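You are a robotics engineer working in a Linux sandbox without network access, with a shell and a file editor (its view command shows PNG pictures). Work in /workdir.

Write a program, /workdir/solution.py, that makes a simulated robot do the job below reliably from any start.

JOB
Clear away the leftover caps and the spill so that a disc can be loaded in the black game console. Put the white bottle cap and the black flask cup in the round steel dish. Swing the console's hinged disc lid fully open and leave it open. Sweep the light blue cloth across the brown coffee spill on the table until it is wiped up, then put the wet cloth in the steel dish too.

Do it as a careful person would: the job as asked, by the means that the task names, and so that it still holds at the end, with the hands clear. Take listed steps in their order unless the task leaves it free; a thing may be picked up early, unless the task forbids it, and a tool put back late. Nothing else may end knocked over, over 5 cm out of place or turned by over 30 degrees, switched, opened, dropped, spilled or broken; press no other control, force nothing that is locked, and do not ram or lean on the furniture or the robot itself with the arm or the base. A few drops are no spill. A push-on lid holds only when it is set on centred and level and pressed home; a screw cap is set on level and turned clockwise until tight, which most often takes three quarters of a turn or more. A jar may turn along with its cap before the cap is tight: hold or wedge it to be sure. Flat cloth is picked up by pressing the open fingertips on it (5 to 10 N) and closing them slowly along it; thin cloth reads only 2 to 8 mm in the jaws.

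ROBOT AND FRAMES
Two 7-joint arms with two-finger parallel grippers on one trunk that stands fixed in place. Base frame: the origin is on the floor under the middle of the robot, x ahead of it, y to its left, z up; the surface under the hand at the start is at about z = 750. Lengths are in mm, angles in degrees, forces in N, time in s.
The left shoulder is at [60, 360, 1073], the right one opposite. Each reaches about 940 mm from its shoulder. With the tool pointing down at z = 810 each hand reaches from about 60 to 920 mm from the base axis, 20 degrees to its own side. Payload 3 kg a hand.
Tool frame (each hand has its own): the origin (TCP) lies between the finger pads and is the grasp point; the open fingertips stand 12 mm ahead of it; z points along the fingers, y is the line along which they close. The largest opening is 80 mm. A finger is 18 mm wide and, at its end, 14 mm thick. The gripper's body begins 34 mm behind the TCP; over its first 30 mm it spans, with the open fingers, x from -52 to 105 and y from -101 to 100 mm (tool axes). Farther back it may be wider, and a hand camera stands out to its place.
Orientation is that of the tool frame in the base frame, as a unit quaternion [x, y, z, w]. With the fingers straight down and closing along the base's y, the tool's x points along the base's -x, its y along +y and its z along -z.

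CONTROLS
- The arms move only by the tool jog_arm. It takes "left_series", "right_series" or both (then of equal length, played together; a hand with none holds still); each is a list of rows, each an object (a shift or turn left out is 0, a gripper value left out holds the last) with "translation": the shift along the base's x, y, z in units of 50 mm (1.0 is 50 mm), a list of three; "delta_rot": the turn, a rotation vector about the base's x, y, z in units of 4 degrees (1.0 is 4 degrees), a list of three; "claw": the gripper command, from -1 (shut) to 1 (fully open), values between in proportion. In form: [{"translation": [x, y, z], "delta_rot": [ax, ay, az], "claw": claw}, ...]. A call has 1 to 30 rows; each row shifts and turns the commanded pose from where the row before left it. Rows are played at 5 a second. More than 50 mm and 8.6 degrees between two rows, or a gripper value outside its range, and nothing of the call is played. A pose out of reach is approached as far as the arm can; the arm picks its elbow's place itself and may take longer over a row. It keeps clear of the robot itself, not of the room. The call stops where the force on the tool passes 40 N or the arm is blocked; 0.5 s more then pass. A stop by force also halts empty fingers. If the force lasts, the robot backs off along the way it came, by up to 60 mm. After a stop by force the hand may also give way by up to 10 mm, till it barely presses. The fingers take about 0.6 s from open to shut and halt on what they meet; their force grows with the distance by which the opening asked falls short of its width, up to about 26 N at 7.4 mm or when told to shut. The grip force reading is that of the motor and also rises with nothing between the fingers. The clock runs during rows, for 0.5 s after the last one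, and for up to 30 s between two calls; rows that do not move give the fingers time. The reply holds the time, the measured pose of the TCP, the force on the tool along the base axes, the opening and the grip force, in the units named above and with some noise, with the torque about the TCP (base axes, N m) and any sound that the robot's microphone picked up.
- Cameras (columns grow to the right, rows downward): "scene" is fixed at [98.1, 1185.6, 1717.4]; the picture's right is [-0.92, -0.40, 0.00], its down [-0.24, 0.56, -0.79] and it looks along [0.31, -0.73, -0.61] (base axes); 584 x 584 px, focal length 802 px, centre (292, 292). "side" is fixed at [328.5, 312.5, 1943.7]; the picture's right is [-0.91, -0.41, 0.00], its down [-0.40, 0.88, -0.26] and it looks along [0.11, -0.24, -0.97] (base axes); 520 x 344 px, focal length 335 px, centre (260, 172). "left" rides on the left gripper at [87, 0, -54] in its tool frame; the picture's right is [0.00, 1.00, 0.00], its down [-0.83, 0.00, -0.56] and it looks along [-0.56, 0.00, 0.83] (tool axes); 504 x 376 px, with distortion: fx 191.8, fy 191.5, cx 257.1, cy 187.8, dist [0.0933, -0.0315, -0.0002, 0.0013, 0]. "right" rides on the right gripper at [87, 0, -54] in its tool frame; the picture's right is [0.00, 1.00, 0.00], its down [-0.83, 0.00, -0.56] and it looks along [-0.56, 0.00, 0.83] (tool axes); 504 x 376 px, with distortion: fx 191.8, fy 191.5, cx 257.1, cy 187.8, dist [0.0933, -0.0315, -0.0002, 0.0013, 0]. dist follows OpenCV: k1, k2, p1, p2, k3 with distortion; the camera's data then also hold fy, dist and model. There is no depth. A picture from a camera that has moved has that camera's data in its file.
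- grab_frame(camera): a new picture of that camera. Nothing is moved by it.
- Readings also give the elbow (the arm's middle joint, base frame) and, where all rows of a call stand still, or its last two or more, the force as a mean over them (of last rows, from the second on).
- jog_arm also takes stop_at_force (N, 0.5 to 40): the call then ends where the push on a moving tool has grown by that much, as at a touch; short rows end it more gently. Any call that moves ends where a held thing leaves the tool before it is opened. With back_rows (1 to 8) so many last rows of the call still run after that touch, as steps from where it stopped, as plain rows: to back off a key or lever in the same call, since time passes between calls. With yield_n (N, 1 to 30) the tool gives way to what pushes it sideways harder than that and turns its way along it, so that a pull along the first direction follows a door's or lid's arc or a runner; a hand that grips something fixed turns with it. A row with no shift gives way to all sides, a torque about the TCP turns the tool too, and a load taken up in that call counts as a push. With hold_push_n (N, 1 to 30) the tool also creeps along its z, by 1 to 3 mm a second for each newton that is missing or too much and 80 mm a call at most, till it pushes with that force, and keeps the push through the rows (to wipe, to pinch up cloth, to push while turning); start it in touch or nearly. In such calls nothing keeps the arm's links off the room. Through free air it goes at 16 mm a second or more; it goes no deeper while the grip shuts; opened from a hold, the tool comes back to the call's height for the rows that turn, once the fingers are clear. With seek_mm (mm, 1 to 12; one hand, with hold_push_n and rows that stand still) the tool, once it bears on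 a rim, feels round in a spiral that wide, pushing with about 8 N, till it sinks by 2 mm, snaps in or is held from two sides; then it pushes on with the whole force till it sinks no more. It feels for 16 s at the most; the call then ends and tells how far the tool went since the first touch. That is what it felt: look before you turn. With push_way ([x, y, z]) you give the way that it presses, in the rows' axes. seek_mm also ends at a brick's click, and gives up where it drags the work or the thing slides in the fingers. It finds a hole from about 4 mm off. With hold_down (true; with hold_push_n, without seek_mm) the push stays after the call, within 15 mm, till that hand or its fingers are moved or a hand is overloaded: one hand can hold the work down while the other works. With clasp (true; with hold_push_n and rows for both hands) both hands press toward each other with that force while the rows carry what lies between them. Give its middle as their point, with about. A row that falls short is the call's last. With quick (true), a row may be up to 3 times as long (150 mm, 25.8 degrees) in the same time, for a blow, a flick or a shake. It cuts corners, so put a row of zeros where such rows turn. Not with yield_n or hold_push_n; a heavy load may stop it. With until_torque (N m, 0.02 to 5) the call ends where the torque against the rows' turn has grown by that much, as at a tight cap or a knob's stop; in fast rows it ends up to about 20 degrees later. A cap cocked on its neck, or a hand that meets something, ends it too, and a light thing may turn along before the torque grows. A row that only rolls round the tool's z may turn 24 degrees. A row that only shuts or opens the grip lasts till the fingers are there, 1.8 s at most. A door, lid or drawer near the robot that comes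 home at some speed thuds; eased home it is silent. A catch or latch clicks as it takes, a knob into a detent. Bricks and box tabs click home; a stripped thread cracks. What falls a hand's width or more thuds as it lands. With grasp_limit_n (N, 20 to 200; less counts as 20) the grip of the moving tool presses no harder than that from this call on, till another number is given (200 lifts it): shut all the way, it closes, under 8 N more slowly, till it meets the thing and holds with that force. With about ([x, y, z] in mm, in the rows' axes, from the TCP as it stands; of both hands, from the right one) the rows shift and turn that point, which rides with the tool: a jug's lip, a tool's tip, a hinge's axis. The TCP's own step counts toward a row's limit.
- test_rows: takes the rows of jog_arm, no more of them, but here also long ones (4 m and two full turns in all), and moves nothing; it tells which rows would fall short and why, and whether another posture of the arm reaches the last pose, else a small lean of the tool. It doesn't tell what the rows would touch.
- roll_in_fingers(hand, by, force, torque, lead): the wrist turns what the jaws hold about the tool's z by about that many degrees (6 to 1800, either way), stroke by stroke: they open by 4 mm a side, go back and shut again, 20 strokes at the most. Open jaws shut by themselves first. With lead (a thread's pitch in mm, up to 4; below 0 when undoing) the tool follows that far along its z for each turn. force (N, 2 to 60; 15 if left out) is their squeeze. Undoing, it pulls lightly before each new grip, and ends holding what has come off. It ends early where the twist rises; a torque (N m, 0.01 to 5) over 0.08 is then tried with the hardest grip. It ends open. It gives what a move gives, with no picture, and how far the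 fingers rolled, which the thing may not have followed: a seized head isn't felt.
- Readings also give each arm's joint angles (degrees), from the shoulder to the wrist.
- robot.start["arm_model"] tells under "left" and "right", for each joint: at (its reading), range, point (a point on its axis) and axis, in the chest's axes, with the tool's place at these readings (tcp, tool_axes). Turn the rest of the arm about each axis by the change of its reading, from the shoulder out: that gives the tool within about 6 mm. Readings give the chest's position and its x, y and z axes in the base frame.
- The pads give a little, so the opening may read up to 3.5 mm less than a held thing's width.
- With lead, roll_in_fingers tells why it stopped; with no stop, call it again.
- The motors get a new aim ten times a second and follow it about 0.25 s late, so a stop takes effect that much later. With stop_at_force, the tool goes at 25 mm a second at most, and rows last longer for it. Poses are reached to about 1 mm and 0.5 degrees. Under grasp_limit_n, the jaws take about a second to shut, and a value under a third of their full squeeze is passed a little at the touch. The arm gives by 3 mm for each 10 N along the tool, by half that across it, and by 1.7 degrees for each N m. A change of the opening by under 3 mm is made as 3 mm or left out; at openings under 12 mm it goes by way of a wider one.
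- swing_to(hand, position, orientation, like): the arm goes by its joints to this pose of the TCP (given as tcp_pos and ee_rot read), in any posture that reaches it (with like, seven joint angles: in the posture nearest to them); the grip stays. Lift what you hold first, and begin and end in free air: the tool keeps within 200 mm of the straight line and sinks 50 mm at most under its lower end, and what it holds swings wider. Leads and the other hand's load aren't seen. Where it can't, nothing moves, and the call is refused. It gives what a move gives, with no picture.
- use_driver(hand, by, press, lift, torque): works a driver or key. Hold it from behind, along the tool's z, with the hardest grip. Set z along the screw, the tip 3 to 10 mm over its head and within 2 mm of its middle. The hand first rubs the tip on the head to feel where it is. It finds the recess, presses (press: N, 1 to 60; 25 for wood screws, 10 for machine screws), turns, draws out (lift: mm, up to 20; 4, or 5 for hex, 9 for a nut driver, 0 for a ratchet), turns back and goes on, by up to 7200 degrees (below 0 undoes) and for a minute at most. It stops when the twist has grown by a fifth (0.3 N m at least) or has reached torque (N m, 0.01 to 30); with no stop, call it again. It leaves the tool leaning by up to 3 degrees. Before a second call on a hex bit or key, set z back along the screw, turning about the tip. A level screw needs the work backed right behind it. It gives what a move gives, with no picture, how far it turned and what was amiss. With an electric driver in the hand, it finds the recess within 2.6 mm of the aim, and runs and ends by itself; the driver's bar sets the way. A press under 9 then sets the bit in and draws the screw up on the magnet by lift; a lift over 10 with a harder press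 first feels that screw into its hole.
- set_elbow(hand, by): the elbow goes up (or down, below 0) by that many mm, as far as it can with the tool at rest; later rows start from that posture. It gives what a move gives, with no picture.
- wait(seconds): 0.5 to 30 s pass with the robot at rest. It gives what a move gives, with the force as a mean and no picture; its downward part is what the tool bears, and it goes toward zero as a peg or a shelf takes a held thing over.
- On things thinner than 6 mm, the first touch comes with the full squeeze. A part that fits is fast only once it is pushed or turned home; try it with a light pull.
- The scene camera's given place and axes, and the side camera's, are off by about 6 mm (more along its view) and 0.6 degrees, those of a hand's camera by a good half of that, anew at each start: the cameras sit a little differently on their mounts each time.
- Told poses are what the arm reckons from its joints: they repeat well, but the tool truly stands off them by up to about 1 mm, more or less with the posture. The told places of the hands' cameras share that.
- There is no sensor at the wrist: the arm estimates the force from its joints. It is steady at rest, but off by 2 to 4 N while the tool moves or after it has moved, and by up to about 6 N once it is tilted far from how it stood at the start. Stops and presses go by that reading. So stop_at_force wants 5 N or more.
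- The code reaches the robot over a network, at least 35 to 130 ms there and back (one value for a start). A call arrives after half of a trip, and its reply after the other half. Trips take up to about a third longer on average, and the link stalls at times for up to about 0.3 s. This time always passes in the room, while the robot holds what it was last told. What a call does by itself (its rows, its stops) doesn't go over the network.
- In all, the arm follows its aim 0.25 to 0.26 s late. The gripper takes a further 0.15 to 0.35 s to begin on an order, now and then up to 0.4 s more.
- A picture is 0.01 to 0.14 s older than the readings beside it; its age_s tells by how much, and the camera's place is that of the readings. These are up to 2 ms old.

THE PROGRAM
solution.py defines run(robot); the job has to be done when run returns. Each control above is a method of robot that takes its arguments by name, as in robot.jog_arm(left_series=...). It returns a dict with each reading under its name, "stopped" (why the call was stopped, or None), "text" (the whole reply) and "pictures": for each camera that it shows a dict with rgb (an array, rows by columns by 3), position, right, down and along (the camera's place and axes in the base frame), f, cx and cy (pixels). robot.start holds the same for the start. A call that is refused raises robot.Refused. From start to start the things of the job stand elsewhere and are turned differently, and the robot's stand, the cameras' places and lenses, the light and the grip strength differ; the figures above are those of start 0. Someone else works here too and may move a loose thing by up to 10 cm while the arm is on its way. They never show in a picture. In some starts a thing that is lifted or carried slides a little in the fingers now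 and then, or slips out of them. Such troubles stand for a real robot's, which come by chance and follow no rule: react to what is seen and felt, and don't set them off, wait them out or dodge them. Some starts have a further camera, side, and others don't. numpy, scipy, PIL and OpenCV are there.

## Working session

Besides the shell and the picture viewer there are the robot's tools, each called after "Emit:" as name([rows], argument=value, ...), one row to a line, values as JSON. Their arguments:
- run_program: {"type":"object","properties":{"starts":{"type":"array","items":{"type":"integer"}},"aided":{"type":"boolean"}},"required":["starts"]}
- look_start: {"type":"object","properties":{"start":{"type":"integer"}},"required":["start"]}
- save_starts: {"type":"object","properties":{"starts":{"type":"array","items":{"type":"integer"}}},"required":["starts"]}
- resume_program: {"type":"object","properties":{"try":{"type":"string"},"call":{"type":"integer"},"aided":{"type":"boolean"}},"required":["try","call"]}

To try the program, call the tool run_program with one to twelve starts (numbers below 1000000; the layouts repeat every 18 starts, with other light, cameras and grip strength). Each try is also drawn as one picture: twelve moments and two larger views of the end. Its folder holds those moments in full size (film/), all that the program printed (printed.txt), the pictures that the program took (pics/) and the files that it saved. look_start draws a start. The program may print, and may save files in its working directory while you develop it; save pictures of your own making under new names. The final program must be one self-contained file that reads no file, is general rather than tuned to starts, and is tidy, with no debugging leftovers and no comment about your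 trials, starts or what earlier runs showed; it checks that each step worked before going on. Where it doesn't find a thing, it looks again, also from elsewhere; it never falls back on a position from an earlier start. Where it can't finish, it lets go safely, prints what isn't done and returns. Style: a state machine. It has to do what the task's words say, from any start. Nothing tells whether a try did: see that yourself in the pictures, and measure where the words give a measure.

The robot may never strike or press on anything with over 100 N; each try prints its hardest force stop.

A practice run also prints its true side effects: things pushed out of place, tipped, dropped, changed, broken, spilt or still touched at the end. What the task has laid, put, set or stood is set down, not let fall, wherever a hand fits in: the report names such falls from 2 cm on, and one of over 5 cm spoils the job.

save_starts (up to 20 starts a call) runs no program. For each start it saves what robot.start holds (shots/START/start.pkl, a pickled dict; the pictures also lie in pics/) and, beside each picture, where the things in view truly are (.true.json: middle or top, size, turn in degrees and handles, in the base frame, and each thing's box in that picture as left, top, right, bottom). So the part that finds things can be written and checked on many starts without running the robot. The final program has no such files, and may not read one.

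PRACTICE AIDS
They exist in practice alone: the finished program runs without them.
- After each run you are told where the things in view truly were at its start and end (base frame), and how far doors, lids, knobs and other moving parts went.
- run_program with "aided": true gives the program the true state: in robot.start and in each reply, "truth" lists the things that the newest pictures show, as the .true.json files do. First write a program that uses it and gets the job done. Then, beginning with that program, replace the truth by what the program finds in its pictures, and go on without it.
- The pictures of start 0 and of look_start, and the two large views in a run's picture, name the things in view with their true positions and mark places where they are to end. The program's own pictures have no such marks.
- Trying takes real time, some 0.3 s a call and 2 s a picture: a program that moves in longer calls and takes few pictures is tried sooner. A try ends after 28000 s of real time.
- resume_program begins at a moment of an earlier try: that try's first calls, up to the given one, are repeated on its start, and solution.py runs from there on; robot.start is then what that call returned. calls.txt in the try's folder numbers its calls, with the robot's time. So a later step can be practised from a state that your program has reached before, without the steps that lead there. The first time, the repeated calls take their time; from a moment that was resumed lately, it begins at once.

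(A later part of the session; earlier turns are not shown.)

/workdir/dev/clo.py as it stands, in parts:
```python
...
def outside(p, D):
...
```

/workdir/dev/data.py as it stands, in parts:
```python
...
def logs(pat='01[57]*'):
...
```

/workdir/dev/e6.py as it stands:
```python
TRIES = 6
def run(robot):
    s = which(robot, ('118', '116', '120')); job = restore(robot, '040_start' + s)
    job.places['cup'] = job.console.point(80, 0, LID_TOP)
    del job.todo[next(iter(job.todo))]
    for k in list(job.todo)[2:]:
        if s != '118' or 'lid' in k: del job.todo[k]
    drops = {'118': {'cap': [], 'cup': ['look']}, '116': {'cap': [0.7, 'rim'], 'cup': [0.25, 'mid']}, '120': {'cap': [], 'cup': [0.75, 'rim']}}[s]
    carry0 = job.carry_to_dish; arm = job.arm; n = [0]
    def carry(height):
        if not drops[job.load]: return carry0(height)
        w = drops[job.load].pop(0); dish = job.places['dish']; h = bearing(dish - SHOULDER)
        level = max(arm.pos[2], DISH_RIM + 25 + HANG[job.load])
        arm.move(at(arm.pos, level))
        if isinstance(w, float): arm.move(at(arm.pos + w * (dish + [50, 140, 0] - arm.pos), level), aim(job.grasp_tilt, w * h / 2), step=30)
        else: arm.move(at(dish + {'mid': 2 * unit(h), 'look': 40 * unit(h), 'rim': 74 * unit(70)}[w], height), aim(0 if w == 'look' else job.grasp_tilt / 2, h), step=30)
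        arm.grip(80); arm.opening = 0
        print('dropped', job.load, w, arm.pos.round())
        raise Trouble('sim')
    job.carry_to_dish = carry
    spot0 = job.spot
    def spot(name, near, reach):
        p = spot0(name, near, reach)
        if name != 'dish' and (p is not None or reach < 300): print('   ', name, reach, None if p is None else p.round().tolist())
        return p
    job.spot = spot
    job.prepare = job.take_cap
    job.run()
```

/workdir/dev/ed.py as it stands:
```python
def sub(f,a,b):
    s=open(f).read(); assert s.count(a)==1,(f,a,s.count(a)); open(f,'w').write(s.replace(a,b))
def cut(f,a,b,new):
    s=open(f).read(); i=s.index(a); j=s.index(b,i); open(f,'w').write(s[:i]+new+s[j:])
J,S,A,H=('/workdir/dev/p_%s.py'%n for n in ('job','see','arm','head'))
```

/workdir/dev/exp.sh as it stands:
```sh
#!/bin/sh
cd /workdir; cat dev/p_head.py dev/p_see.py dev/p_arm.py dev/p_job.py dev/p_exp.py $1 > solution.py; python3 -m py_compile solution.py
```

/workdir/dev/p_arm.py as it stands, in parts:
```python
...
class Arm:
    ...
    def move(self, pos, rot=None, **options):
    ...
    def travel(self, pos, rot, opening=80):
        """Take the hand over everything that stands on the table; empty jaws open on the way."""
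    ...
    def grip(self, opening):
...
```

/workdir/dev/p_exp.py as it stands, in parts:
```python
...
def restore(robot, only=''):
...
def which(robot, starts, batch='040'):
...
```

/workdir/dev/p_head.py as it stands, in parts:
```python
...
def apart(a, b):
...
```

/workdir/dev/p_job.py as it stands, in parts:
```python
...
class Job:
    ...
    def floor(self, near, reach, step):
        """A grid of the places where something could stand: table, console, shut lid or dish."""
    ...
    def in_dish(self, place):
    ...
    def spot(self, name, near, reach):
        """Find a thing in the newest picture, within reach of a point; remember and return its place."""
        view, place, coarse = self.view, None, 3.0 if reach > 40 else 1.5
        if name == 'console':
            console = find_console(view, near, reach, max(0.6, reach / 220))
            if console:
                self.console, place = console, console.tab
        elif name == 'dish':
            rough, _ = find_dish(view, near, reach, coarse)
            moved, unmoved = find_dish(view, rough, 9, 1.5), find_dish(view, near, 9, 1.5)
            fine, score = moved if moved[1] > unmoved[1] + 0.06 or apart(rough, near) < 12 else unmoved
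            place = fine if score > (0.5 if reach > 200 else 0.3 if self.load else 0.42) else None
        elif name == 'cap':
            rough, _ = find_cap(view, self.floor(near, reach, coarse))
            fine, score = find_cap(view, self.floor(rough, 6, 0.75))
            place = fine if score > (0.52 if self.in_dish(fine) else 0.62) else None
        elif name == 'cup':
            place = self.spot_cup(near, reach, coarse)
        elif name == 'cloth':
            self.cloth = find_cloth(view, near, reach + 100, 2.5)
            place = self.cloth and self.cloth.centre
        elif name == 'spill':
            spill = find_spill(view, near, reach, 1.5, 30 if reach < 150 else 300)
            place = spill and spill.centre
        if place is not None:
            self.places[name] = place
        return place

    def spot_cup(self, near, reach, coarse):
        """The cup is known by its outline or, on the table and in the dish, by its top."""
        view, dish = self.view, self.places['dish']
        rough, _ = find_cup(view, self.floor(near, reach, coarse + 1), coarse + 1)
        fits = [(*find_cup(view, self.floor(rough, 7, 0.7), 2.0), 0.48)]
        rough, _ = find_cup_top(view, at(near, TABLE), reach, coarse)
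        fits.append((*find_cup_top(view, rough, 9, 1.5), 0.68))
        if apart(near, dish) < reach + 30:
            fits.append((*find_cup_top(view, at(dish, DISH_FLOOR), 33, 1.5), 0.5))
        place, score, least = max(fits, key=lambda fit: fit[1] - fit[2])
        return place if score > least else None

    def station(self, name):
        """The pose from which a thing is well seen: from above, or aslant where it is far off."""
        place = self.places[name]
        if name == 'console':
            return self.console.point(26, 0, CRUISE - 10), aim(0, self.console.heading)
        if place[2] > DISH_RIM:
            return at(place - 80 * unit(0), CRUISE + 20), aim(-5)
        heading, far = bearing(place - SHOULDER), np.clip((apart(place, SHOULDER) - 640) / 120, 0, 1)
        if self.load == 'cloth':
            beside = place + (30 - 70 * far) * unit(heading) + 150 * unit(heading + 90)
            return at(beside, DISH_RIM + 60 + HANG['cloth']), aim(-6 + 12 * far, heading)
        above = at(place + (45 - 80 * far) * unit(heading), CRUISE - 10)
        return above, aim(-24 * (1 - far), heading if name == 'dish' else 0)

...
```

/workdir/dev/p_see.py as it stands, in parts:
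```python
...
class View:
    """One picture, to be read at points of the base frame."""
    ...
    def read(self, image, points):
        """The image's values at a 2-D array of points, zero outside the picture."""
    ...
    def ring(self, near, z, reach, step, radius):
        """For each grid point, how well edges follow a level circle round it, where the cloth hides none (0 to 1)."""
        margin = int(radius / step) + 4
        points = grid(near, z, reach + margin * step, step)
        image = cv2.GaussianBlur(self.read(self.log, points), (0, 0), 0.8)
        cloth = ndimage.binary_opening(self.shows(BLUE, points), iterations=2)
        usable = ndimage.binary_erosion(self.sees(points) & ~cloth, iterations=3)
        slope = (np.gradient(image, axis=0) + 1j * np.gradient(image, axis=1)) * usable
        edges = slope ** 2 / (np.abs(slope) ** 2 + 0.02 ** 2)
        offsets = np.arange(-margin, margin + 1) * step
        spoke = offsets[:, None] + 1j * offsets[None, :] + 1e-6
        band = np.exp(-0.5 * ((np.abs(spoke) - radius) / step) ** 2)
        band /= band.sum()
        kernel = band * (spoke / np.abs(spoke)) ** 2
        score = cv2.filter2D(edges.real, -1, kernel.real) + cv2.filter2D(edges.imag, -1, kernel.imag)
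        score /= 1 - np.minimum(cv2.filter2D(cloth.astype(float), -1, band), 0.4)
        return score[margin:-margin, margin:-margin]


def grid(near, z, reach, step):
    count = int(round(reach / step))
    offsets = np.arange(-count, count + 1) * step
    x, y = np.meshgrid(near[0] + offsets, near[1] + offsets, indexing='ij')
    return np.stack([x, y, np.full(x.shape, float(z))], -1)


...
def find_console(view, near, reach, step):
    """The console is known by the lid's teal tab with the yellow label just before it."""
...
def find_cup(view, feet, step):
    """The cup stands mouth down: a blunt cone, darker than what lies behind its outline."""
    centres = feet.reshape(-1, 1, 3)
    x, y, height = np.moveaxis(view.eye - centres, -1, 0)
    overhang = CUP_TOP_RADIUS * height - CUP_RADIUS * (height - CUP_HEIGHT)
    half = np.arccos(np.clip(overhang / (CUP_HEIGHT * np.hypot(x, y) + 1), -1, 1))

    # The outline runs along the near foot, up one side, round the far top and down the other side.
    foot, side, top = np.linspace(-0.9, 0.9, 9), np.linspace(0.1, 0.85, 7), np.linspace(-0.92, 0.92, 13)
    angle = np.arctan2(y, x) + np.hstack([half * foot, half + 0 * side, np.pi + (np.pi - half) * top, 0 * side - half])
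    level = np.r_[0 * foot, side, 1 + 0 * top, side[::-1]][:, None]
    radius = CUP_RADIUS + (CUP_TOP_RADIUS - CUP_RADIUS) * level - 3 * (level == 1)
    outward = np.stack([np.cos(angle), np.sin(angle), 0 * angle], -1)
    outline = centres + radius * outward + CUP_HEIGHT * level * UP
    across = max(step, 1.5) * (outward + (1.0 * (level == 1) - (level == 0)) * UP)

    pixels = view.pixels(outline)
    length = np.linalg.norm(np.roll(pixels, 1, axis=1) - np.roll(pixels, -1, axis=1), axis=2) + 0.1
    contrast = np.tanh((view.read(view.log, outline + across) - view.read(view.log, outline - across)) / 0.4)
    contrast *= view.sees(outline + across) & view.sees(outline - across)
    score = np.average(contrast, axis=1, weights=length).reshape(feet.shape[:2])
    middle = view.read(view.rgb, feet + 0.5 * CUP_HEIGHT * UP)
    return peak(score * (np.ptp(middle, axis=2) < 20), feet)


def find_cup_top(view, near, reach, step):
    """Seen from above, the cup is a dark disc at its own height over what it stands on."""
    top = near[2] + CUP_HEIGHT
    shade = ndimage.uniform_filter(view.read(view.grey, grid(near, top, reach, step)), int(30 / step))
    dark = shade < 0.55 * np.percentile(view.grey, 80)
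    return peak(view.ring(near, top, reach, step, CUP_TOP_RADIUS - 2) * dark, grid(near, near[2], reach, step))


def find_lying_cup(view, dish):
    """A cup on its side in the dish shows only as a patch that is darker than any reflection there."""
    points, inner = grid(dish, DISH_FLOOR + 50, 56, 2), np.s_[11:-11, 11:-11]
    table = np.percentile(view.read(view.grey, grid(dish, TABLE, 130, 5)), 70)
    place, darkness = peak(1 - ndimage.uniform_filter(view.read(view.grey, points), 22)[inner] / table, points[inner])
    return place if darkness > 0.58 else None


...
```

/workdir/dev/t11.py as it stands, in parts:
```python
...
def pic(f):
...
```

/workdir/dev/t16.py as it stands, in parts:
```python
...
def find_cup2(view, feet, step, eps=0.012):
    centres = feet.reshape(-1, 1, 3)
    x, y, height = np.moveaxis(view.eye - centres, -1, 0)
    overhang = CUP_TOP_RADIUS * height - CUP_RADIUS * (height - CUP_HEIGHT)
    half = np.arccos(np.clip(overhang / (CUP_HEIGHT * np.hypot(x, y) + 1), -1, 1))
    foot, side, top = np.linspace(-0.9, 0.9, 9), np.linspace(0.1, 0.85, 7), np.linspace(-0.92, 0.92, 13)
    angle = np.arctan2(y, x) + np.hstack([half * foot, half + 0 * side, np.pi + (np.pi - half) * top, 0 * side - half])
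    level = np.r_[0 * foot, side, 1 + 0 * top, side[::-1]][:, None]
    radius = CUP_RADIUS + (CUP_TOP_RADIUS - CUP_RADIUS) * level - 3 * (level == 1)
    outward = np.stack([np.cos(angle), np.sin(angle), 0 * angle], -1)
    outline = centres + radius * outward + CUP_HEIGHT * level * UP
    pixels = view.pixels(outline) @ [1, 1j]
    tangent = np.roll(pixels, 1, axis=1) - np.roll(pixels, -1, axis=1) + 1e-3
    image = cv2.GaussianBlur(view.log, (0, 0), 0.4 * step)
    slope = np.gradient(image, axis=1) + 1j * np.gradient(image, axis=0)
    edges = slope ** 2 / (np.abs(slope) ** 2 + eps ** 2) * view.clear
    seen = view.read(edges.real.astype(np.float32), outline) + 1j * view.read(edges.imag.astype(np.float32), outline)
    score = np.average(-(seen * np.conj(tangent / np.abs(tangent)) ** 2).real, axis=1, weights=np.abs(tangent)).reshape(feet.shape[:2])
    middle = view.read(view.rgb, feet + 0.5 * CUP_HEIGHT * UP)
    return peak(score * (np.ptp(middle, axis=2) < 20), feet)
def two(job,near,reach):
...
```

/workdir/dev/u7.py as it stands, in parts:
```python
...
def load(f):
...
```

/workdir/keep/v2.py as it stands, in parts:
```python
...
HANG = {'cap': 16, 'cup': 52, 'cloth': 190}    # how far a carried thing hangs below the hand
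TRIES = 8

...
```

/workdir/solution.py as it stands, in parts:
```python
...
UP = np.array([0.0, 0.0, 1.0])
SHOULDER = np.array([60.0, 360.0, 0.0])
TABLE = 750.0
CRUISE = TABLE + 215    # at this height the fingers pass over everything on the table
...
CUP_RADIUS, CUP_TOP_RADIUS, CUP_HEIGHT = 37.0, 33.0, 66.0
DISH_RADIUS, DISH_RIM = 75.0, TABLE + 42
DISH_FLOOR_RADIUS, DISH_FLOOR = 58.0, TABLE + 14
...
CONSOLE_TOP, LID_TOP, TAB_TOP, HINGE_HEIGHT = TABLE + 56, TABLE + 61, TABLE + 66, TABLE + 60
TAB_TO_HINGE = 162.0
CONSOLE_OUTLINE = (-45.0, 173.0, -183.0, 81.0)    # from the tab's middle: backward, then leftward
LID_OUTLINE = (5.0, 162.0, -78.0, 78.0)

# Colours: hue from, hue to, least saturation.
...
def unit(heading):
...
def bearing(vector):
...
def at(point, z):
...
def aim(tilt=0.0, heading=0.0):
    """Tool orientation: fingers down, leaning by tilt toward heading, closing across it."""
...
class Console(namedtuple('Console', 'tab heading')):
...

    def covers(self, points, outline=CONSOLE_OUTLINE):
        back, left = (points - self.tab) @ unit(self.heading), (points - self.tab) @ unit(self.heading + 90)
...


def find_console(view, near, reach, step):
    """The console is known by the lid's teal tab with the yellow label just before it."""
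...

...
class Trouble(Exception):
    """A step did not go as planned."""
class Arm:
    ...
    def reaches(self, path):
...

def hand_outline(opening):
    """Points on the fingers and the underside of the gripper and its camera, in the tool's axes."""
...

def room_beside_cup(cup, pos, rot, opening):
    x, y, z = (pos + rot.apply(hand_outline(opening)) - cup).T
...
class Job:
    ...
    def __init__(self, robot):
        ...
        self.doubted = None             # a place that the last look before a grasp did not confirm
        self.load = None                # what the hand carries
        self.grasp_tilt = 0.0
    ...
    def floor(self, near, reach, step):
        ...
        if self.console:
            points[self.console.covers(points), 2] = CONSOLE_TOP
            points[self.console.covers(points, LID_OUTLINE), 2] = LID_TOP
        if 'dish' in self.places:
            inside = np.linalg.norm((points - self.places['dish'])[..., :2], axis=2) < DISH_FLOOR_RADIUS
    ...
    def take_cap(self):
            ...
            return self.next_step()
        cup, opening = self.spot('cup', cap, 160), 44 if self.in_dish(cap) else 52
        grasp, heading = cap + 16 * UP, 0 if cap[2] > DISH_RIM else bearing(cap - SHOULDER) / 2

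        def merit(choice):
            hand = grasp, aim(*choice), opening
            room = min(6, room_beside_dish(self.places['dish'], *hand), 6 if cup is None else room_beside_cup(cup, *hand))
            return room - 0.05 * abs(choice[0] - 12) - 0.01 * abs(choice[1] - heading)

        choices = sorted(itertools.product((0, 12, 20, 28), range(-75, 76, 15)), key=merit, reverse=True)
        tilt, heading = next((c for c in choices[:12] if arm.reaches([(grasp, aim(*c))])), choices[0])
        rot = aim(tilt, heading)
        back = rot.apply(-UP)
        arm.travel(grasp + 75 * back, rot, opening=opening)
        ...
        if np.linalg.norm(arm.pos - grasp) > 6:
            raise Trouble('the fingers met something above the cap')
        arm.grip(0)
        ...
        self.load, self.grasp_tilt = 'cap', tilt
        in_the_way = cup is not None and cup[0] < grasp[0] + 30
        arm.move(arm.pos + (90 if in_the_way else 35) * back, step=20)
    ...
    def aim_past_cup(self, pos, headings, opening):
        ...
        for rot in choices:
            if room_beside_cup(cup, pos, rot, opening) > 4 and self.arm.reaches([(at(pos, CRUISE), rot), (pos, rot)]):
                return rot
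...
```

```bash
cd /workdir && cat > dev/t17.py <<'E'
exec(open('/workdir/dev/t16.py').read().split("\nif __name__")[0])
def show(run,s,idx,T,D):
    l=logs('040_start'+s)['040_start'+s]; job=mk(l,2); job.console=find_console(job.view,job.places['console'],140,.6); T=np.array(T,float)
    fs=sorted(glob.glob(f'runs/{run}*/pics/*left.png'))
    for i in idx:
        job.view=View(pic(fs[i]),job.camera,80); p,sc=two(job,T+[20,20,0],140); q,s2=find_cup2(job.view,grid(T,T[2],12,1),2)
        print(run,fs[i][-12:-9],(job.view.eye-T).round(),(p-T).round(),round(sc,2),'local',(q-T).round()[:2],round(s2,2))
show('043','118',range(11,18),[668,76,750],0)
show('044','118',[7,8,9,10],[573,100,750],0)
show('046','120',[-1],[354,192,750],0)
show('049','120',[9,10],[380,140,750],0)
show('049','120',range(12,17),[355,159,750],0)
show('044','118',[11,12,13],[373,-71,764],0)
a=[];b=[]
for k,l in {**logs('01[89]*'),**logs('039*'),**logs('040*')}.items():
    if not l or l[0]['tag']!='prepare': continue
    for i,e in enumerate(l):
        if e['tag'] in('prepare/sight','put_cap/sight','put_cup/sight') and e['found'].get('dish') is not None and e['gap']>75:
            j=mk(l,i); d=e['found']['dish']; j.places['dish']=d; p,s=two(j,d,40); (a if 'cup' in e['tag'] else b).append((round(float(s),2),round(apart(p,d))))
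print(sorted(a)); print(sorted(b)[::-1][:10])
E
python3 dev/t17.py
```

```text
043 093 [-33.  19. 291.] [ 2. -3. -0.] 0.92 local [ 2. -3.] 0.92
043 095 [-123.  125.  392.] [-0. -3.  0.] 0.92 local [-1. -3.] 0.92
043 098 [-293.  145.  468.] [ 90. 138.  56.] 0.43 local [-5.  0.] 0.3
043 100 [-292.  -73.  409.] [ 3. -1. -0.] 0.86 local [ 4. -1.] 0.86
043 103 [-277. -117.  388.] [ 2. -0. -0.] 0.92 local [ 2. -0.] 0.92
043 105 [-262.  406.  439.] [-0. -4.  0.] 0.61 local [ 0. -4.] 0.61
043 109 [-33.  19. 292.] [ 1. -3.  0.] 0.93 local [ 1. -3.] 0.93
044 057 [ 60.  -5. 292.] [-3. -3.  0.] 0.74 local [-3. -2.] 0.72
044 061 [-161.   38.   92.] [ 7. -3.  0.] 0.78 local [ 8. -3.] 0.77
044 063 [-18. -19. 292.] [-3. -3.  0.] 0.88 local [-3. -3.] 0.86
044 067 [-158.   39.   93.] [14. -5.  0.] 0.8 local [ 7. -4.] 0.77
046 118 [-19. -24. 290.] [ 6.  5. -0.] 0.91 local [6. 5.] 0.9
049 065 [-20. -17. 291.] [-1.  2.  0.] 0.93 local [-1.  2.] 0.91
049 072 [-153.   49.  130.] [-3. -0.  0.] 0.85 local [-3. -0.] 0.84
049 089 [ -54. -150.  291.] [ 3. 11. -0.] 0.63 local [ 3. 11.] 0.62
049 092 [-18. -21. 290.] [-0. -0.  0.] 0.61 local [-0. -0.] 0.61
049 094 [ 18.  60. 466.] [16. -4.  0.] 0.67 local [10. -5.] 0.61
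049 096 [-23. -30. 291.] [0. 3. 0.] 0.58 local [1. 3.] 0.56
049 099 [ 18.  61. 466.] [ 1. -1.  0.] 0.58 local [ 8. -3.] 0.59
044 082 [ 13. -87. 278.] [-18. -20.   0.] 0.57 local [-9. -0.] 0.57
044 084 [ 20.  30. 374.] [-5. -0.  0.] 0.54 local [-5. -0.] 0.53
044 087 [  2.  73. 394.] [ 1. -3.  0.] 0.63 local [ 2. -4.] 0.63
[(0.68, 21), (0.68, 28), (0.69, 29), (0.72, 20), (0.72, 21), (0.72, 27), (0.73, 25), (0.74, 21), (0.74, 22), (0.74, 24), (0.75, 22), (0.75, 26), (0.75, 28), (0.76, 25), (0.77, 20), (0.77, 25), (0.77, 26), (0.78, 26), (0.78, 27), (0.79, 26), (0.83, 24)]
[(0.54, 35), (0.53, 36), (0.53, 35), (0.53, 23), (0.52, 36), (0.51, 31), (0.51, 21), (0.5, 31), (0.5, 31), (0.48, 41)]
```

```bash
cd /workdir && python3 - <<'E'
exec(open('/workdir/dev/ed.py').read())
sub(S,'"""The cup stands mouth down: a blunt cone, darker than what lies behind its outline."""','"""The cup is a blunt, colourless cone: edges follow its outline, whatever lies behind it."""')
cut(S,"    across = max(step, 1.5)","    middle = view.read(view.rgb, feet",'''
    pixels = view.pixels(outline) @ [1, 1j]
    tangent = np.roll(pixels, 1, axis=1) - np.roll(pixels, -1, axis=1) + 1e-3
    image = cv2.GaussianBlur(view.log, (0, 0), 0.4 * step)
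    edges = edge_directions((np.gradient(image, axis=1) + 1j * np.gradient(image, axis=0)) * view.clear, 0.012)
    seen = view.read(edges.real.copy(), outline) + 1j * view.read(edges.imag.copy(), outline)
    along = -(seen / (tangent / np.abs(tangent)) ** 2).real
    score = np.average(along, axis=1, weights=np.abs(tangent)).reshape(feet.shape[:2])
''')
cut(S,"def find_cup_top","def find_lying_cup","")
sub(S,'''        slope = (np.gradient(image, axis=0) + 1j * np.gradient(image, axis=1)) * usable
        edges = slope ** 2 / (np.abs(slope) ** 2 + 0.02 ** 2)
''','''        edges = edge_directions((np.gradient(image, axis=0) + 1j * np.gradient(image, axis=1)) * usable, 0.02)
''')
sub(S,"def grid(near",'''def edge_directions(slope, grain):
    """Complex slopes with their angles doubled, so that light and dark may swap; near 1 long at clear edges."""
    return slope ** 2 / (np.abs(slope) ** 2 + grain ** 2)


def grid(near''')
cut(J,"    def spot_cup(","    def station(self","")
sub(J,"            place = self.spot_cup(near, reach, coarse)\n",'''            rough, _ = find_cup(view, self.floor(near, reach, coarse + 1), coarse + 1)
            fine, score = find_cup(view, self.floor(rough, 7, 0.7), 2.0)
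            place = fine if score > (0.61 if self.in_dish(fine) else 0.67) else None
''')
s=open('dev/e6.py').read()
i=s.index("    drops = {"); j=s.index("\n",i)
s=s[:i]+"    drops = {'118': {'cap': [0.1], 'cup': [0.12, 0.3, 'look']}, '116': {'cap': [], 'cup': [0.25, 'mid']}, '120': {'cap': [0.15], 'cup': [0.2, 0.9]}}[s]"+s[j:]
s=s.replace("if s != '118' or 'lid' in k: del","del").replace("TRIES = 6","TRIES = 8")
open('dev/e6.py','w').write(s)
E
grep -n "hypot(x, y) + 1" -A8 dev/p_see.py | head -12; dev/exp.sh dev/e6.py
```

```text
201:    half = np.arccos(np.clip(overhang / (CUP_HEIGHT * np.hypot(x, y) + 1), -1, 1))
202-
203-    # The outline runs along the near foot, up one side, round the far top and down the other side.
204-    foot, side, top = np.linspace(-0.9, 0.9, 9), np.linspace(0.1, 0.85, 7), np.linspace(-0.92, 0.92, 13)
205-    angle = np.arctan2(y, x) + np.hstack([half * foot, half + 0 * side, np.pi + (np.pi - half) * top, 0 * side - half])
206-    level = np.r_[0 * foot, side, 1 + 0 * top, side[::-1]][:, None]
207-    radius = CUP_RADIUS + (CUP_TOP_RADIUS - CUP_RADIUS) * level - 3 * (level == 1)
208-    outward = np.stack([np.cos(angle), np.sin(angle), 0 * angle], -1)
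209-    outline = centres + radius * outward + CUP_HEIGHT * level * UP
```

Emit:
resume_program(try="040_start118", call=9)

```text
start 118: the program ran to its end; ended at 170 s after 104 calls; force stops 0; side effects: flask/cap was dropped, not set down; flask cup was let fall 7 cm into its place; picture: runs/050_start118/film.png
truly, at the start (base frame, mm): bottle cap middle [800.0, 120.0, 819.0], turned -90.0 degrees; steel parts dish middle [390.0, -88.0, 771.0], turned 173.0 degrees; flask cup middle [870.0, 170.0, 844.0], turned -90.0 degrees; disc lid middle [846.0, 153.0, 809.0], turned to -0.0 degrees (shut 0.0, open 100.0); microfibre cloth middle [400.0, 378.0, 753.0], its own corners [[304.0, 461.0, 754.0], [316.0, 283.0, 753.0], [495.0, 295.0, 755.0], [484.0, 474.0, 753.0]], 100% lying open; right thumb stick middle [607.0, 591.0, 791.0], turned to 0.0 degrees (shut 0.0, open 20.0); right stick dome middle [607.0, 591.0, 778.0], turned to -0.0 degrees (shut 0.0, open 20.0); number four button middle [582.0, 606.0, 779.0], slid to -0.0 (shut 0.0, open 2.0); number three button middle [582.0, 625.0, 779.0], slid to -0.0 (shut 0.0, open 2.0); video lead middle [712.0, 351.0, 754.0]; hook pick middle [595.0, -105.0, 758.0], turned 1.0 degrees; link button middle [606.0, 635.0, 779.0], slid to -0.0 (shut 0.0, open 2.0); small usb plug middle [676.0, 548.0, 754.0], turned 175.0 degrees; number two button middle [582.0, 644.0, 779.0], slid to -0.0 (shut 0.0, open 2.0); wooden toothpick middle [565.0, -152.0, 751.0], turned 13.0 degrees; cotton bud middle [570.0, -58.0, 752.0], turned 17.0 degrees
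truly, at the end (base frame, mm): bottle cap middle [435.0, -78.0, 773.0], turned -92.0 degrees; steel parts dish middle [390.0, -88.0, 771.0], turned 173.0 degrees; flask cup middle [386.0, -78.0, 800.0], turned -156.0 degrees; disc lid middle [846.0, 153.0, 809.0], turned to -0.0 degrees (shut 0.0, open 100.0); microfibre cloth middle [400.0, 378.0, 753.0], its own corners [[304.0, 461.0, 754.0], [316.0, 283.0, 753.0], [495.0, 295.0, 755.0], [484.0, 474.0, 753.0]], 100% lying open; flowered mug middle [609.0, -670.0, 802.0], turned -132.0 degrees; torch button middle [543.0, 69.0, 770.0], slid to -0.0 (shut 0.0, open 2.0); pocket torch middle [542.0, 84.0, 760.0], turned -87.0 degrees; console video plug middle [623.0, 202.0, 755.0], turned -135.0 degrees
truly, parts that move: disc lid turns from 0 (shut) to 100 (open) degrees: -0 at the start, -0 to -0 on the way, -0 at the end; right thumb stick turns from 0 (shut) to 20 (open) degrees: 0 at the start, 0 to 0 on the way, 0 at the end; right stick dome turns from 0 (shut) to 20 (open) degrees: -0 at the start, -0 to -0 on the way, -0 at the end; number four button slides from 0 (shut) to 2 (open) mm: -0 at the start, -0 to -0 on the way, -0 at the end; number three button slides from 0 (shut) to 2 (open) mm: -0 at the start, -0 to -0 on the way, -0 at the end; link button slides from 0 (shut) to 2 (open) mm: -0 at the start, -0 to -0 on the way, -0 at the end; number two button slides from 0 (shut) to 2 (open) mm: -0 at the start, -0 to -0 on the way, -0 at the end; console power button slides from 0 (shut) to 2 (open) mm: -0 at the start, -0 to -0 on the way, -0 at the end
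restored 040_start118 3 take_cap/sight 0.41
    cap 140 [800.0, 119.0, 811.0]
    cup 160 [871.0, 168.0, 811.0]
    cap 20 [800.0, 119.0, 811.0]
dropped cap 0.1 [757. 111. 861.]
put_cap: sim
    cap 140 [698.0, 109.0, 750.0]
    cup 160 None
    cap 20 [699.0, 109.0, 750.0]
    cap 70 [432.0, -80.0, 764.0]
    cup 140 [872.0, 168.0, 811.0]
    cup 20 [871.0, 169.0, 811.0]
dropped cup 0.12 [812. 156. 881.]
put_cup: sim
    cup 140 [816.0, 155.0, 811.0]
    cup 20 [816.0, 155.0, 811.0]
dropped cup 0.3 [696. 125. 882.]
put_cup: sim
    cup 140 None
    cup 360 [544.0, 172.0, 750.0]
    cup 140 [547.0, 172.0, 750.0]
    cup 20 None
    cup 140 [546.0, 170.0, 750.0]
    cup 20 None
take_cup: the cup is not in the fingers
    cup 140 [605.0, 156.0, 750.0]
    cup 20 [602.0, 154.0, 750.0]
dropped cup look [ 414. -123.  877.]
put_cup: sim
    cup 40 None
All done.
```

Emit:
resume_program(try="040_start116", call=9)

```text
start 116: the program ran to its end; ended at 98 s after 59 calls; force stops 0; side effects: flask/cap was dropped, not set down; flask cup was let fall 6 cm into its place; picture: runs/051_start116/film.png
truly, at the start (base frame, mm): bottle cap middle [750.0, 170.0, 819.0], turned -90.0 degrees; steel parts dish middle [357.0, -162.0, 771.0], turned -171.0 degrees; flask cup middle [820.0, 220.0, 844.0], turned -90.0 degrees; disc lid middle [796.0, 203.0, 809.0], turned to -0.0 degrees (shut 0.0, open 100.0); microfibre cloth middle [350.0, 428.0, 753.0], its own corners [[254.0, 511.0, 754.0], [266.0, 333.0, 753.0], [445.0, 345.0, 755.0], [434.0, 524.0, 753.0]], 100% lying open; alcohol bottle middle [527.0, -238.0, 846.0], turned -38.0 degrees; hook pick middle [545.0, -55.0, 758.0], turned 1.0 degrees; wooden toothpick middle [515.0,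 -102.0, 751.0], turned 13.0 degrees; cotton bud middle [520.0, -8.0, 752.0], turned 17.0 degrees; small glass dish middle [575.0, -145.0, 767.0], turned -90.0 degrees; torch button middle [495.0, 120.0, 770.0], slid to -0.0 (shut 0.0, open 2.0); pocket torch middle [495.0, 135.0, 760.0], turned -90.0 degrees; monitor screen middle [890.0, 570.0, 988.0], turned to -0.0 degrees (shut -3.0, open 12.0); video lead middle [662.0, 402.0, 754.0]; right thumb stick middle [557.0, 641.0, 791.0], turned to 0.0 degrees (shut 0.0, open 20.0); right stick dome middle [557.0, 641.0, 778.0], turned to -0.0 degrees (shut 0.0, open 20.0)
truly, at the end (base frame, mm): bottle cap middle [402.0, -178.0, 773.0], turned -82.0 degrees; steel parts dish middle [360.0, -162.0, 771.0], turned -175.0 degrees; flask cup middle [330.0, -141.0, 812.0], turned -138.0 degrees; disc lid middle [796.0, 203.0, 809.0], turned to -0.0 degrees (shut 0.0, open 100.0); microfibre cloth middle [350.0, 428.0, 753.0], its own corners [[254.0, 511.0, 754.0], [266.0, 333.0, 753.0], [445.0, 345.0, 755.0], [434.0, 524.0, 753.0]], 100% lying open; flowered mug middle [559.0, -620.0, 802.0], turned -131.0 degrees; torch button middle [495.0, 120.0, 770.0], slid to -0.0 (shut 0.0, open 2.0); pocket torch middle [495.0, 135.0, 760.0], turned -90.0 degrees; console video plug middle [565.0, 247.0, 755.0], turned -140.0 degrees; alcohol bottle middle [527.0, -238.0, 846.0], turned -38.0 degrees; cotton bud middle [520.0, -8.0, 752.0], turned 17.0 degrees
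truly, parts that move: disc lid turns from 0 (shut) to 100 (open) degrees: -0 at the start, -0 to -0 on the way, -0 at the end; torch button slides from 0 (shut) to 2 (open) mm: -0 at the start, -0 to -0 on the way, -0 at the end; monitor screen turns from -3 (shut) to 12 (open) degrees: -0 at the start, -0 to -0 on the way, -0 at the end; right thumb stick turns from 0 (shut) to 20 (open) degrees: 0 at the start, 0 to 0 on the way, 0 at the end; right stick dome turns from 0 (shut) to 20 (open) degrees: -0 at the start, -0 to -0 on the way, -0 at the end; console power button slides from 0 (shut) to 2 (open) mm: -0 at the start, -0 to -0 on the way, -0 at the end; power strip switch turns from -12 (shut) to 12 (open) degrees: 12 at the start, 12 to 12 on the way, 12 at the end; blue case lid turns from 0 (shut) to 178 (open) degrees: -0 at the start, -0 to -0 on the way, -0 at the end
restored 040_start116 3 take_cap/sight 0.65
    cap 140 [751.0, 171.0, 811.0]
    cup 160 [822.0, 219.0, 811.0]
    cap 20 [752.0, 172.0, 811.0]
    cap 70 [399.0, -166.0, 764.0]
    cup 140 [821.0, 220.0, 811.0]
    cup 20 [823.0, 221.0, 811.0]
dropped cup 0.25 [712. 162. 882.]
put_cup: sim
    cup 140 [711.0, 167.0, 806.0]
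    cup 20 None
    cup 140 [711.0, 167.0, 806.0]
    cup 20 None
dropped cup mid [ 363. -164.  876.]
put_cup: sim
    cup 40 [347.0, -151.0, 764.0]
All done.
```

Emit:
resume_program(try="040_start120", call=9)

```text
start 120: the program ran to its end; ended at 153 s after 80 calls; force stops 0; side effects: bottle cap was let fall 4 cm into its place; picture: runs/052_start120/film.png
truly, at the start (base frame, mm): bottle cap middle [750.0, 170.0, 819.0], turned -90.0 degrees; steel parts dish middle [305.0, -27.0, 771.0], turned -156.0 degrees; flask cup middle [820.0, 220.0, 844.0], turned -90.0 degrees; disc lid middle [796.0, 203.0, 809.0], turned to -0.0 degrees (shut 0.0, open 100.0); microfibre cloth middle [350.0, 428.0, 753.0], its own corners [[254.0, 511.0, 754.0], [266.0, 333.0, 753.0], [445.0, 345.0, 755.0], [434.0, 524.0, 753.0]], 100% lying open; right thumb stick middle [557.0, 641.0, 791.0], turned to 0.0 degrees (shut 0.0, open 20.0); console video plug middle [565.0, 247.0, 755.0], turned -140.0 degrees; right stick dome middle [557.0, 641.0, 778.0], turned to -0.0 degrees (shut 0.0, open 20.0); hook pick middle [545.0, -55.0, 758.0], turned 1.0 degrees; video lead middle [662.0, 402.0, 754.0]; number four button middle [532.0, 656.0, 779.0], slid to -0.0 (shut 0.0, open 2.0); cotton bud middle [520.0, -8.0, 752.0], turned 17.0 degrees
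truly, at the end (base frame, mm): bottle cap middle [706.0, 160.0, 815.0], turned -71.0 degrees; steel parts dish middle [305.0, -27.0, 771.0], turned -156.0 degrees; flask cup middle [820.0, 220.0, 844.0], turned -90.0 degrees; disc lid middle [796.0, 203.0, 809.0], turned to -0.0 degrees (shut 0.0, open 100.0); microfibre cloth middle [350.0, 428.0, 753.0], its own corners [[254.0, 511.0, 754.0], [266.0, 333.0, 753.0], [445.0, 345.0, 755.0], [434.0, 524.0, 753.0]], 100% lying open; flowered mug middle [559.0, -620.0, 802.0], turned -131.0 degrees; pocket torch middle [495.0, 135.0, 760.0], turned -90.0 degrees; console video plug middle [565.0, 247.0, 755.0], turned -140.0 degrees; alcohol bottle middle [589.0, -279.0, 846.0], turned 42.0 degrees
truly, parts that move: disc lid turns from 0 (shut) to 100 (open) degrees: -0 at the start, -0 to -0 on the way, -0 at the end; right thumb stick turns from 0 (shut) to 20 (open) degrees: 0 at the start, 0 to 0 on the way, 0 at the end; right stick dome turns from 0 (shut) to 20 (open) degrees: -0 at the start, -0 to -0 on the way, -0 at the end; number four button slides from 0 (shut) to 2 (open) mm: -0 at the start, -0 to -0 on the way, -0 at the end; console power button slides from 0 (shut) to 2 (open) mm: -0 at the start, -0 to -0 on the way, -0 at the end; power strip switch turns from -12 (shut) to 12 (open) degrees: 12 at the start, 12 to 12 on the way, 12 at the end; torch button slides from 0 (shut) to 2 (open) mm: -0 at the start, -0 to -0 on the way, -0 at the end
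restored 040_start120 3 take_cap/sight 0.28
    cap 140 [750.0, 170.0, 811.0]
    cup 160 [822.0, 221.0, 811.0]
    cap 20 [751.0, 171.0, 811.0]
dropped cap 0.15 [686. 160. 862.]
put_cap: sim
    cap 140 [706.0, 161.0, 806.0]
    cup 160 [819.0, 220.0, 811.0]
    cap 20 [707.0, 161.0, 806.0]
take_cap: the fingers met something above the cap
    cap 140 [706.0, 161.0, 806.0]
    cup 160 None
    cap 20 [708.0, 161.0, 806.0]
take_cap: the fingers met something above the cap
    cap 140 [706.0, 161.0, 806.0]
    cup 160 None
    cap 20 [707.0, 160.0, 806.0]
take_cap: the fingers met something above the cap
    cap 140 [706.0, 161.0, 806.0]
    cup 160 None
    cap 20 [708.0, 161.0, 806.0]
take_cap: the fingers met something above the cap
    cap 140 [706.0, 161.0, 806.0]
    cup 160 None
    cap 20 [708.0, 161.0, 806.0]
take_cap: the fingers met something above the cap
    cap 140 [707.0, 161.0, 806.0]
    cup 160 None
    cap 20 [707.0, 161.0, 806.0]
take_cap: the fingers met something above the cap
    cap 140 [706.0, 161.0, 806.0]
    cup 160 None
    cap 20 [708.0, 161.0, 806.0]
take_cap: the fingers met something above the cap
Not done: put the bottle cap in the dish; put the flask cup in the dish
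```

```bash
cd /workdir && python3 - <<'E'
exec(open('/workdir/dev/ed.py').read())
sub(H,'''CONSOLE_OUTLINE = (-45.0, 173.0, -183.0, 81.0)    # from the tab's middle: backward, then leftward
LID_OUTLINE = (5.0, 162.0, -78.0, 78.0)
''','''CONSOLE_TIERS = [((-45, 173), (-183, 81), CONSOLE_TOP),    # spans from the tab's middle, backward and leftward
                 ((5, 162), (-78, 78), LID_TOP),
                 ((-9, 9), (-25, 25), TAB_TOP)]
''')
cut(S,"    def covers(self","def find_console",'''    def height(self, points, margin=0.0):
        """The height of what lies under the points while the lid is shut."""
        back, left = (points - self.tab) @ unit(self.heading), (points - self.tab) @ unit(self.heading + 90)
        heights = np.full(back.shape, TABLE)
        for backs, lefts, top in CONSOLE_TIERS:
            heights[(abs(back - back.clip(*backs)) <= margin) & (abs(left - left.clip(*lefts)) <= margin)] = top
        return heights


''')
sub(J,'''            points[self.console.covers(points), 2] = CONSOLE_TOP
            points[self.console.covers(points, LID_OUTLINE), 2] = LID_TOP
''','''            points[..., 2] = self.console.height(points)
''')
cut(A,"def hand_outline","def room_beside_cup",'''def hand_outline(pos, rot, opening):
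    """Points on the fingers and on the underside of the gripper and its camera."""
    jaw = opening / 2
    fingers = [(x, side * y, z) for x in (-9, 9) for side in (-1, 1)
               for y, z in ((jaw, 12), (jaw + 14, 12), (jaw, -12), (jaw + 24, -12))]
    body = itertools.product((-20, 0, 20), np.linspace(-101, 101, 15), [-34])
    boxes = itertools.product((-57, -45, -33, 72, 90, 108), np.linspace(-40, 40, 5), [-46])
    return pos + rot.apply(fingers + list(body) + list(boxes))


''')
s=open(A).read(); i=s.index('def room_beside_cup'); open(A,'w').write(s[:i]+'''def room_beside_cup(cup, hand):
    x, y, z = (hand - cup).T
    return np.maximum(np.hypot(x, y) - CUP_RADIUS, z - CUP_HEIGHT).min()


def room_beside_dish(dish, hand, inside):
    """How far the hand stays off the dish's flared wall, from inside or from outside."""
    x, y, z = (hand - at(dish, 0)).T
    wall = np.interp(z, (DISH_FLOOR, DISH_RIM), (DISH_FLOOR_RADIUS + 4, DISH_RADIUS - 2))
    room = wall - np.hypot(x, y) if inside else np.hypot(x, y) - DISH_RADIUS - 2
    return np.maximum(room, z - DISH_RIM).min()


''')
cut(J,"        cup, opening = self.spot('cup'","        choices = sorted(",'''        self.spot('cup', cap, 160)
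        cup, dish, opening = self.places['cup'], self.places['dish'], 44 if self.in_dish(cap) else 52
        grasp, straight = cap + 16 * UP, 0 if cap[2] > DISH_RIM else bearing(cap - SHOULDER) / 2

        def merit(choice):
            tilt, heading = choice
            hand = hand_outline(grasp, aim(tilt, heading), opening)
            room = min(6, room_beside_cup(cup, hand), room_beside_dish(dish, hand, self.in_dish(cap)))
            snags = np.any(hand[:, 2] < self.console.height(hand, 3)) + sum(abs(heading - h) < 35 for h in self.blocked)
            return room - 4 * snags - 0.05 * abs(tilt - 12) - 0.01 * abs(heading - straight)

''')
sub(J,"            raise Trouble('the fingers met something above the cap')","            self.blocked.append(heading)\n            raise Trouble('the fingers met something above the cap')")
sub(J,"in_the_way = cup is not None and cup[0] < grasp[0] + 30","in_the_way = cup[0] < grasp[0] + 30")
sub(J,"room_beside_cup(cup, pos, rot, opening) > 4 and self.arm.reaches([(at(pos, CRUISE), rot), (pos, rot)]):","(room_beside_cup(cup, hand_outline(pos, rot, opening)) > 4\n                    and self.arm.reaches([(at(pos, CRUISE), rot), (pos, rot)])):")
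sub(J,"        self.load = None                # what","        self.blocked = []               # headings at which the fingers did not get down to the cap\n        self.load = None                # what")
s=open('dev/e6.py').read()
i=s.index("    drops = {"); j=s.index("\n",i)
s=s[:i]+"    drops = {'118': {'cap': [0.1,0.2], 'cup': []}, '116': {'cap': [], 'cup': []}, '120': {'cap': [0.15, 0.1], 'cup': [0.2, 0.9]}}[s]"+s[j:]
open('dev/e6.py','w').write(s)
E
dev/exp.sh dev/e6.py; python3 -m pyflakes solution.py
```

```text
python3.13: No module named pyflakes
```

Emit:
resume_program(try="040_start120", call=9)

```text
start 120: the program ran to its end; ended at 172 s after 105 calls; force stops 0; side effects: none; picture: runs/053_start120/film.png
truly, at the start (base frame, mm): bottle cap middle [750.0, 170.0, 819.0], turned -90.0 degrees; steel parts dish middle [305.0, -27.0, 771.0], turned -156.0 degrees; flask cup middle [820.0, 220.0, 844.0], turned -90.0 degrees; disc lid middle [796.0, 203.0, 809.0], turned to -0.0 degrees (shut 0.0, open 100.0); microfibre cloth middle [350.0, 428.0, 753.0], its own corners [[254.0, 511.0, 754.0], [266.0, 333.0, 753.0], [445.0, 345.0, 755.0], [434.0, 524.0, 753.0]], 100% lying open; right thumb stick middle [557.0, 641.0, 791.0], turned to 0.0 degrees (shut 0.0, open 20.0); console video plug middle [565.0, 247.0, 755.0], turned -140.0 degrees; right stick dome middle [557.0, 641.0, 778.0], turned to -0.0 degrees (shut 0.0, open 20.0); hook pick middle [545.0, -55.0, 758.0], turned 1.0 degrees; video lead middle [662.0, 402.0, 754.0]; number four button middle [532.0, 656.0, 779.0], slid to -0.0 (shut 0.0, open 2.0); cotton bud middle [520.0, -8.0, 752.0], turned 17.0 degrees
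truly, at the end (base frame, mm): bottle cap middle [344.0, -25.0, 773.0], turned -112.0 degrees; steel parts dish middle [302.0, -25.0, 771.0], turned -158.0 degrees; flask cup middle [289.0, -4.0, 797.0], turned -159.0 degrees; disc lid middle [796.0, 203.0, 809.0], turned to -0.0 degrees (shut 0.0, open 100.0); microfibre cloth middle [350.0, 428.0, 753.0], its own corners [[254.0, 511.0, 754.0], [266.0, 333.0, 753.0], [445.0, 345.0, 755.0], [434.0, 524.0, 753.0]], 100% lying open; flowered mug middle [559.0, -620.0, 802.0], turned -131.0 degrees; torch button middle [496.0, 120.0, 770.0], slid to -0.0 (shut 0.0, open 2.0); pocket torch middle [496.0, 135.0, 760.0], turned -89.0 degrees; console video plug middle [565.0, 247.0, 755.0], turned -140.0 degrees; alcohol bottle middle [589.0, -279.0, 846.0], turned 42.0 degrees; cotton bud middle [520.0, -8.0, 752.0], turned 17.0 degrees
truly, parts that move: disc lid turns from 0 (shut) to 100 (open) degrees: -0 at the start, -0 to -0 on the way, -0 at the end; right thumb stick turns from 0 (shut) to 20 (open) degrees: 0 at the start, 0 to 0 on the way, 0 at the end; right stick dome turns from 0 (shut) to 20 (open) degrees: -0 at the start, -0 to -0 on the way, -0 at the end; number four button slides from 0 (shut) to 2 (open) mm: -0 at the start, -0 to -0 on the way, -0 at the end; console power button slides from 0 (shut) to 2 (open) mm: -0 at the start, -0 to -0 on the way, -0 at the end; power strip switch turns from -12 (shut) to 12 (open) degrees: 12 at the start, 12 to 12 on the way, 12 at the end; torch button slides from 0 (shut) to 2 (open) mm: -0 at the start, -0 to -0 on the way, -0 at the end; monitor power button slides from 0 (shut) to 2 (open) mm: -0 at the start, -0 to -0 on the way, -0 at the end
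restored 040_start120 3 take_cap/sight 0.28
    cap 140 [750.0, 170.0, 811.0]
    cup 160 [822.0, 221.0, 811.0]
    cap 20 [751.0, 171.0, 811.0]
dropped cap 0.15 [686. 160. 861.]
put_cap: sim
    cap 140 [685.0, 161.0, 806.0]
    cup 160 [819.0, 220.0, 811.0]
    cap 20 [686.0, 161.0, 806.0]
dropped cap 0.1 [647. 157. 856.]
put_cap: sim
    cap 140 [646.0, 145.0, 750.0]
    cup 160 None
    cap 20 [647.0, 145.0, 750.0]
    cap 70 [348.0, -25.0, 764.0]
    cup 140 [820.0, 221.0, 811.0]
    cup 20 [820.0, 220.0, 811.0]
dropped cup 0.2 [719. 200. 882.]
put_cup: sim
    cup 140 [708.0, 202.0, 816.0]
    cup 20 None
    cup 140 [709.0, 202.0, 816.0]
    cup 20 None
dropped cup 0.9 [390. 121. 887.]
put_cup: sim
    cup 140 [448.0, 89.0, 750.0]
    cup 20 [449.0, 90.0, 750.0]
    cup 40 [287.0, -6.0, 764.0]
All done.
```

```bash
cd /workdir; cp -r dev keep/dev_v4a
cat > dev/e7.py <<'E'
def run(robot):
    s = which(robot, ('118', '116', '120', '130')); job = restore(robot, '040_start' + s); arm = job.arm
    for k in list(job.todo)[:-1]: del job.todo[k]
    drops = {'118': ['station'], '116': ['high'], '120': ['lift', 'mid'], '130': ['low']}[s]
    put0 = job.put_cloth
    def put_cloth():
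        if not drops: return put0()
        w = drops.pop(0); dish = job.places['dish']
        out, along, rot = unit(job.free_side), unit(job.free_side + 90), aim(0, job.free_side + 55)
        if w == 'mid': p, r = job.station('dish'); arm.move((p + arm.pos) / 2)
        elif w != 'lift': arm.travel(*job.station('dish'))
        if w in ('high', 'low'): arm.move(at(dish + 68 * out + 22 * along, DISH_RIM + 250), rot, step=20)
        if w == 'low': arm.move(at(dish + 68 * out + 22 * along, DISH_RIM + 175), rot, step=6)
        arm.grip(30); arm.opening = 0; print('dropped', w, arm.pos.round())
        raise Trouble('sim')
    job.put_cloth = put_cloth
    for n in 'take_corner tuck_cloth fold_cloth'.split():
        def wrap(f):
            def wrapped(): print(f.__name__); return f()
            wrapped.__name__ = f.__name__; return wrapped
        setattr(job, n, wrap(getattr(job, n)))
    job.prepare = job.take_corner
    job.run(); top(job, 'end')
E
dev/exp.sh dev/e7.py; python3 - <<'E'
import pickle
for s in ('116','118','120','130'):
    l=pickle.load(open(f'/workdir/runs/040_start{s}/log.pkl','rb')); i=[e['tag'] for e in l].index('take_corner/sight')
    print(s,[x.split()[0] for x in open(f'/workdir/runs/040_start{s}/calls.txt') if 'grab_frame' in x][i])
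E
```

```text
116 85
118 82
120 82
130 87
```

Emit:
resume_program(try="040_start116", call=85)

```text
start 116: the program ran to its end; ended at 257 s after 51 calls; force stops 1, the hardest at 40 N; side effects: none; picture: runs/054_start116/film.png
truly, at the start (base frame, mm): bottle cap middle [750.0, 170.0, 819.0], turned -90.0 degrees; steel parts dish middle [357.0, -162.0, 771.0], turned -171.0 degrees; flask cup middle [820.0, 220.0, 844.0], turned -90.0 degrees; disc lid middle [796.0, 203.0, 809.0], turned to -0.0 degrees (shut 0.0, open 100.0); microfibre cloth middle [350.0, 428.0, 753.0], its own corners [[254.0, 511.0, 754.0], [266.0, 333.0, 753.0], [445.0, 345.0, 755.0], [434.0, 524.0, 753.0]], 100% lying open; alcohol bottle middle [527.0, -238.0, 846.0], turned -38.0 degrees; hook pick middle [545.0, -55.0, 758.0], turned 1.0 degrees; wooden toothpick middle [515.0, -102.0, 751.0], turned 13.0 degrees; cotton bud middle [520.0, -8.0, 752.0], turned 17.0 degrees; small glass dish middle [575.0, -145.0, 767.0], turned -90.0 degrees; torch button middle [495.0, 120.0, 770.0], slid to -0.0 (shut 0.0, open 2.0); pocket torch middle [495.0, 135.0, 760.0], turned -90.0 degrees; monitor screen middle [890.0, 570.0, 988.0], turned to -0.0 degrees (shut -3.0, open 12.0); video lead middle [662.0, 402.0, 754.0]; right thumb stick middle [557.0, 641.0, 791.0], turned to 0.0 degrees (shut 0.0, open 20.0); right stick dome middle [557.0, 641.0, 778.0], turned to -0.0 degrees (shut 0.0, open 20.0)
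truly, at the end (base frame, mm): steel parts dish middle [358.0, -159.0, 771.0], turned -173.0 degrees; flask cup middle [342.0, -140.0, 797.0], turned -147.0 degrees; disc lid middle [889.0, 203.0, 890.0], turned to 100.0 degrees (shut 0.0, open 100.0); microfibre cloth middle [388.0, -176.0, 788.0], its own corners [[375.0, -170.0, 802.0], [393.0, -156.0, 768.0], [339.0, -202.0, 767.0], [408.0, -215.0, 753.0]], 26% lying open; alcohol bottle middle [552.0, -247.0, 846.0], turned -37.0 degrees; wooden toothpick middle [515.0, -102.0, 751.0], turned 13.0 degrees; hook pick middle [545.0, -55.0, 758.0], turned 1.0 degrees; small glass dish middle [575.0, -145.0, 767.0], turned -90.0 degrees; cotton bud middle [520.0, -8.0, 752.0], turned 17.0 degrees; flowered mug middle [559.0, -620.0, 802.0], turned -131.0 degrees; torch button middle [495.0, 120.0, 770.0], slid to -0.0 (shut 0.0, open 2.0); pocket torch middle [495.0, 135.0, 760.0], turned -90.0 degrees; console power plug middle [657.0, 52.0, 779.0], turned -90.0 degrees; console power cord middle [692.0, -4.0, 763.0]; blue case lid middle [745.0, -306.0, 763.0], turned to -0.0 degrees (shut 0.0, open 178.0); disc case middle [745.0, -305.0, 756.0], turned -90.0 degrees
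truly, parts that move: disc lid turns from 0 (shut) to 100 (open) degrees: -0 at the start, -0 to 100 on the way, 100 at the end; torch button slides from 0 (shut) to 2 (open) mm: -0 at the start, -0 to -0 on the way, -0 at the end; monitor screen turns from -3 (shut) to 12 (open) degrees: -0 at the start, -0 to -0 on the way, -0 at the end; right thumb stick turns from 0 (shut) to 20 (open) degrees: 0 at the start, 0 to 0 on the way, 0 at the end; right stick dome turns from 0 (shut) to 20 (open) degrees: -0 at the start, -0 to -0 on the way, -0 at the end; console power button slides from 0 (shut) to 2 (open) mm: -0 at the start, -0 to -0 on the way, -0 at the end; power strip switch turns from -12 (shut) to 12 (open) degrees: 12 at the start, 12 to 12 on the way, 12 at the end; blue case lid turns from 0 (shut) to 178 (open) degrees: -0 at the start, -0 to -0 on the way, -0 at the end
restored 040_start116 18 take_corner/sight 0.3
take_corner
dropped high [ 412. -204. 1042.]
put_cloth: sim
cloth in/out 5376 5600 160.0
fold_cloth
fold_cloth: the hand met something above the cloth
cloth in/out 5320 5764 163.0
fold_cloth
fold_cloth: the hand met something above the cloth
cloth in/out 5404 6248 165.0
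fold_cloth
cloth in/out 6644 1384 99.0
tuck_cloth
cloth in/out 7172 956 92.0
All done.
116 end in 7260 out 928 max 89
```

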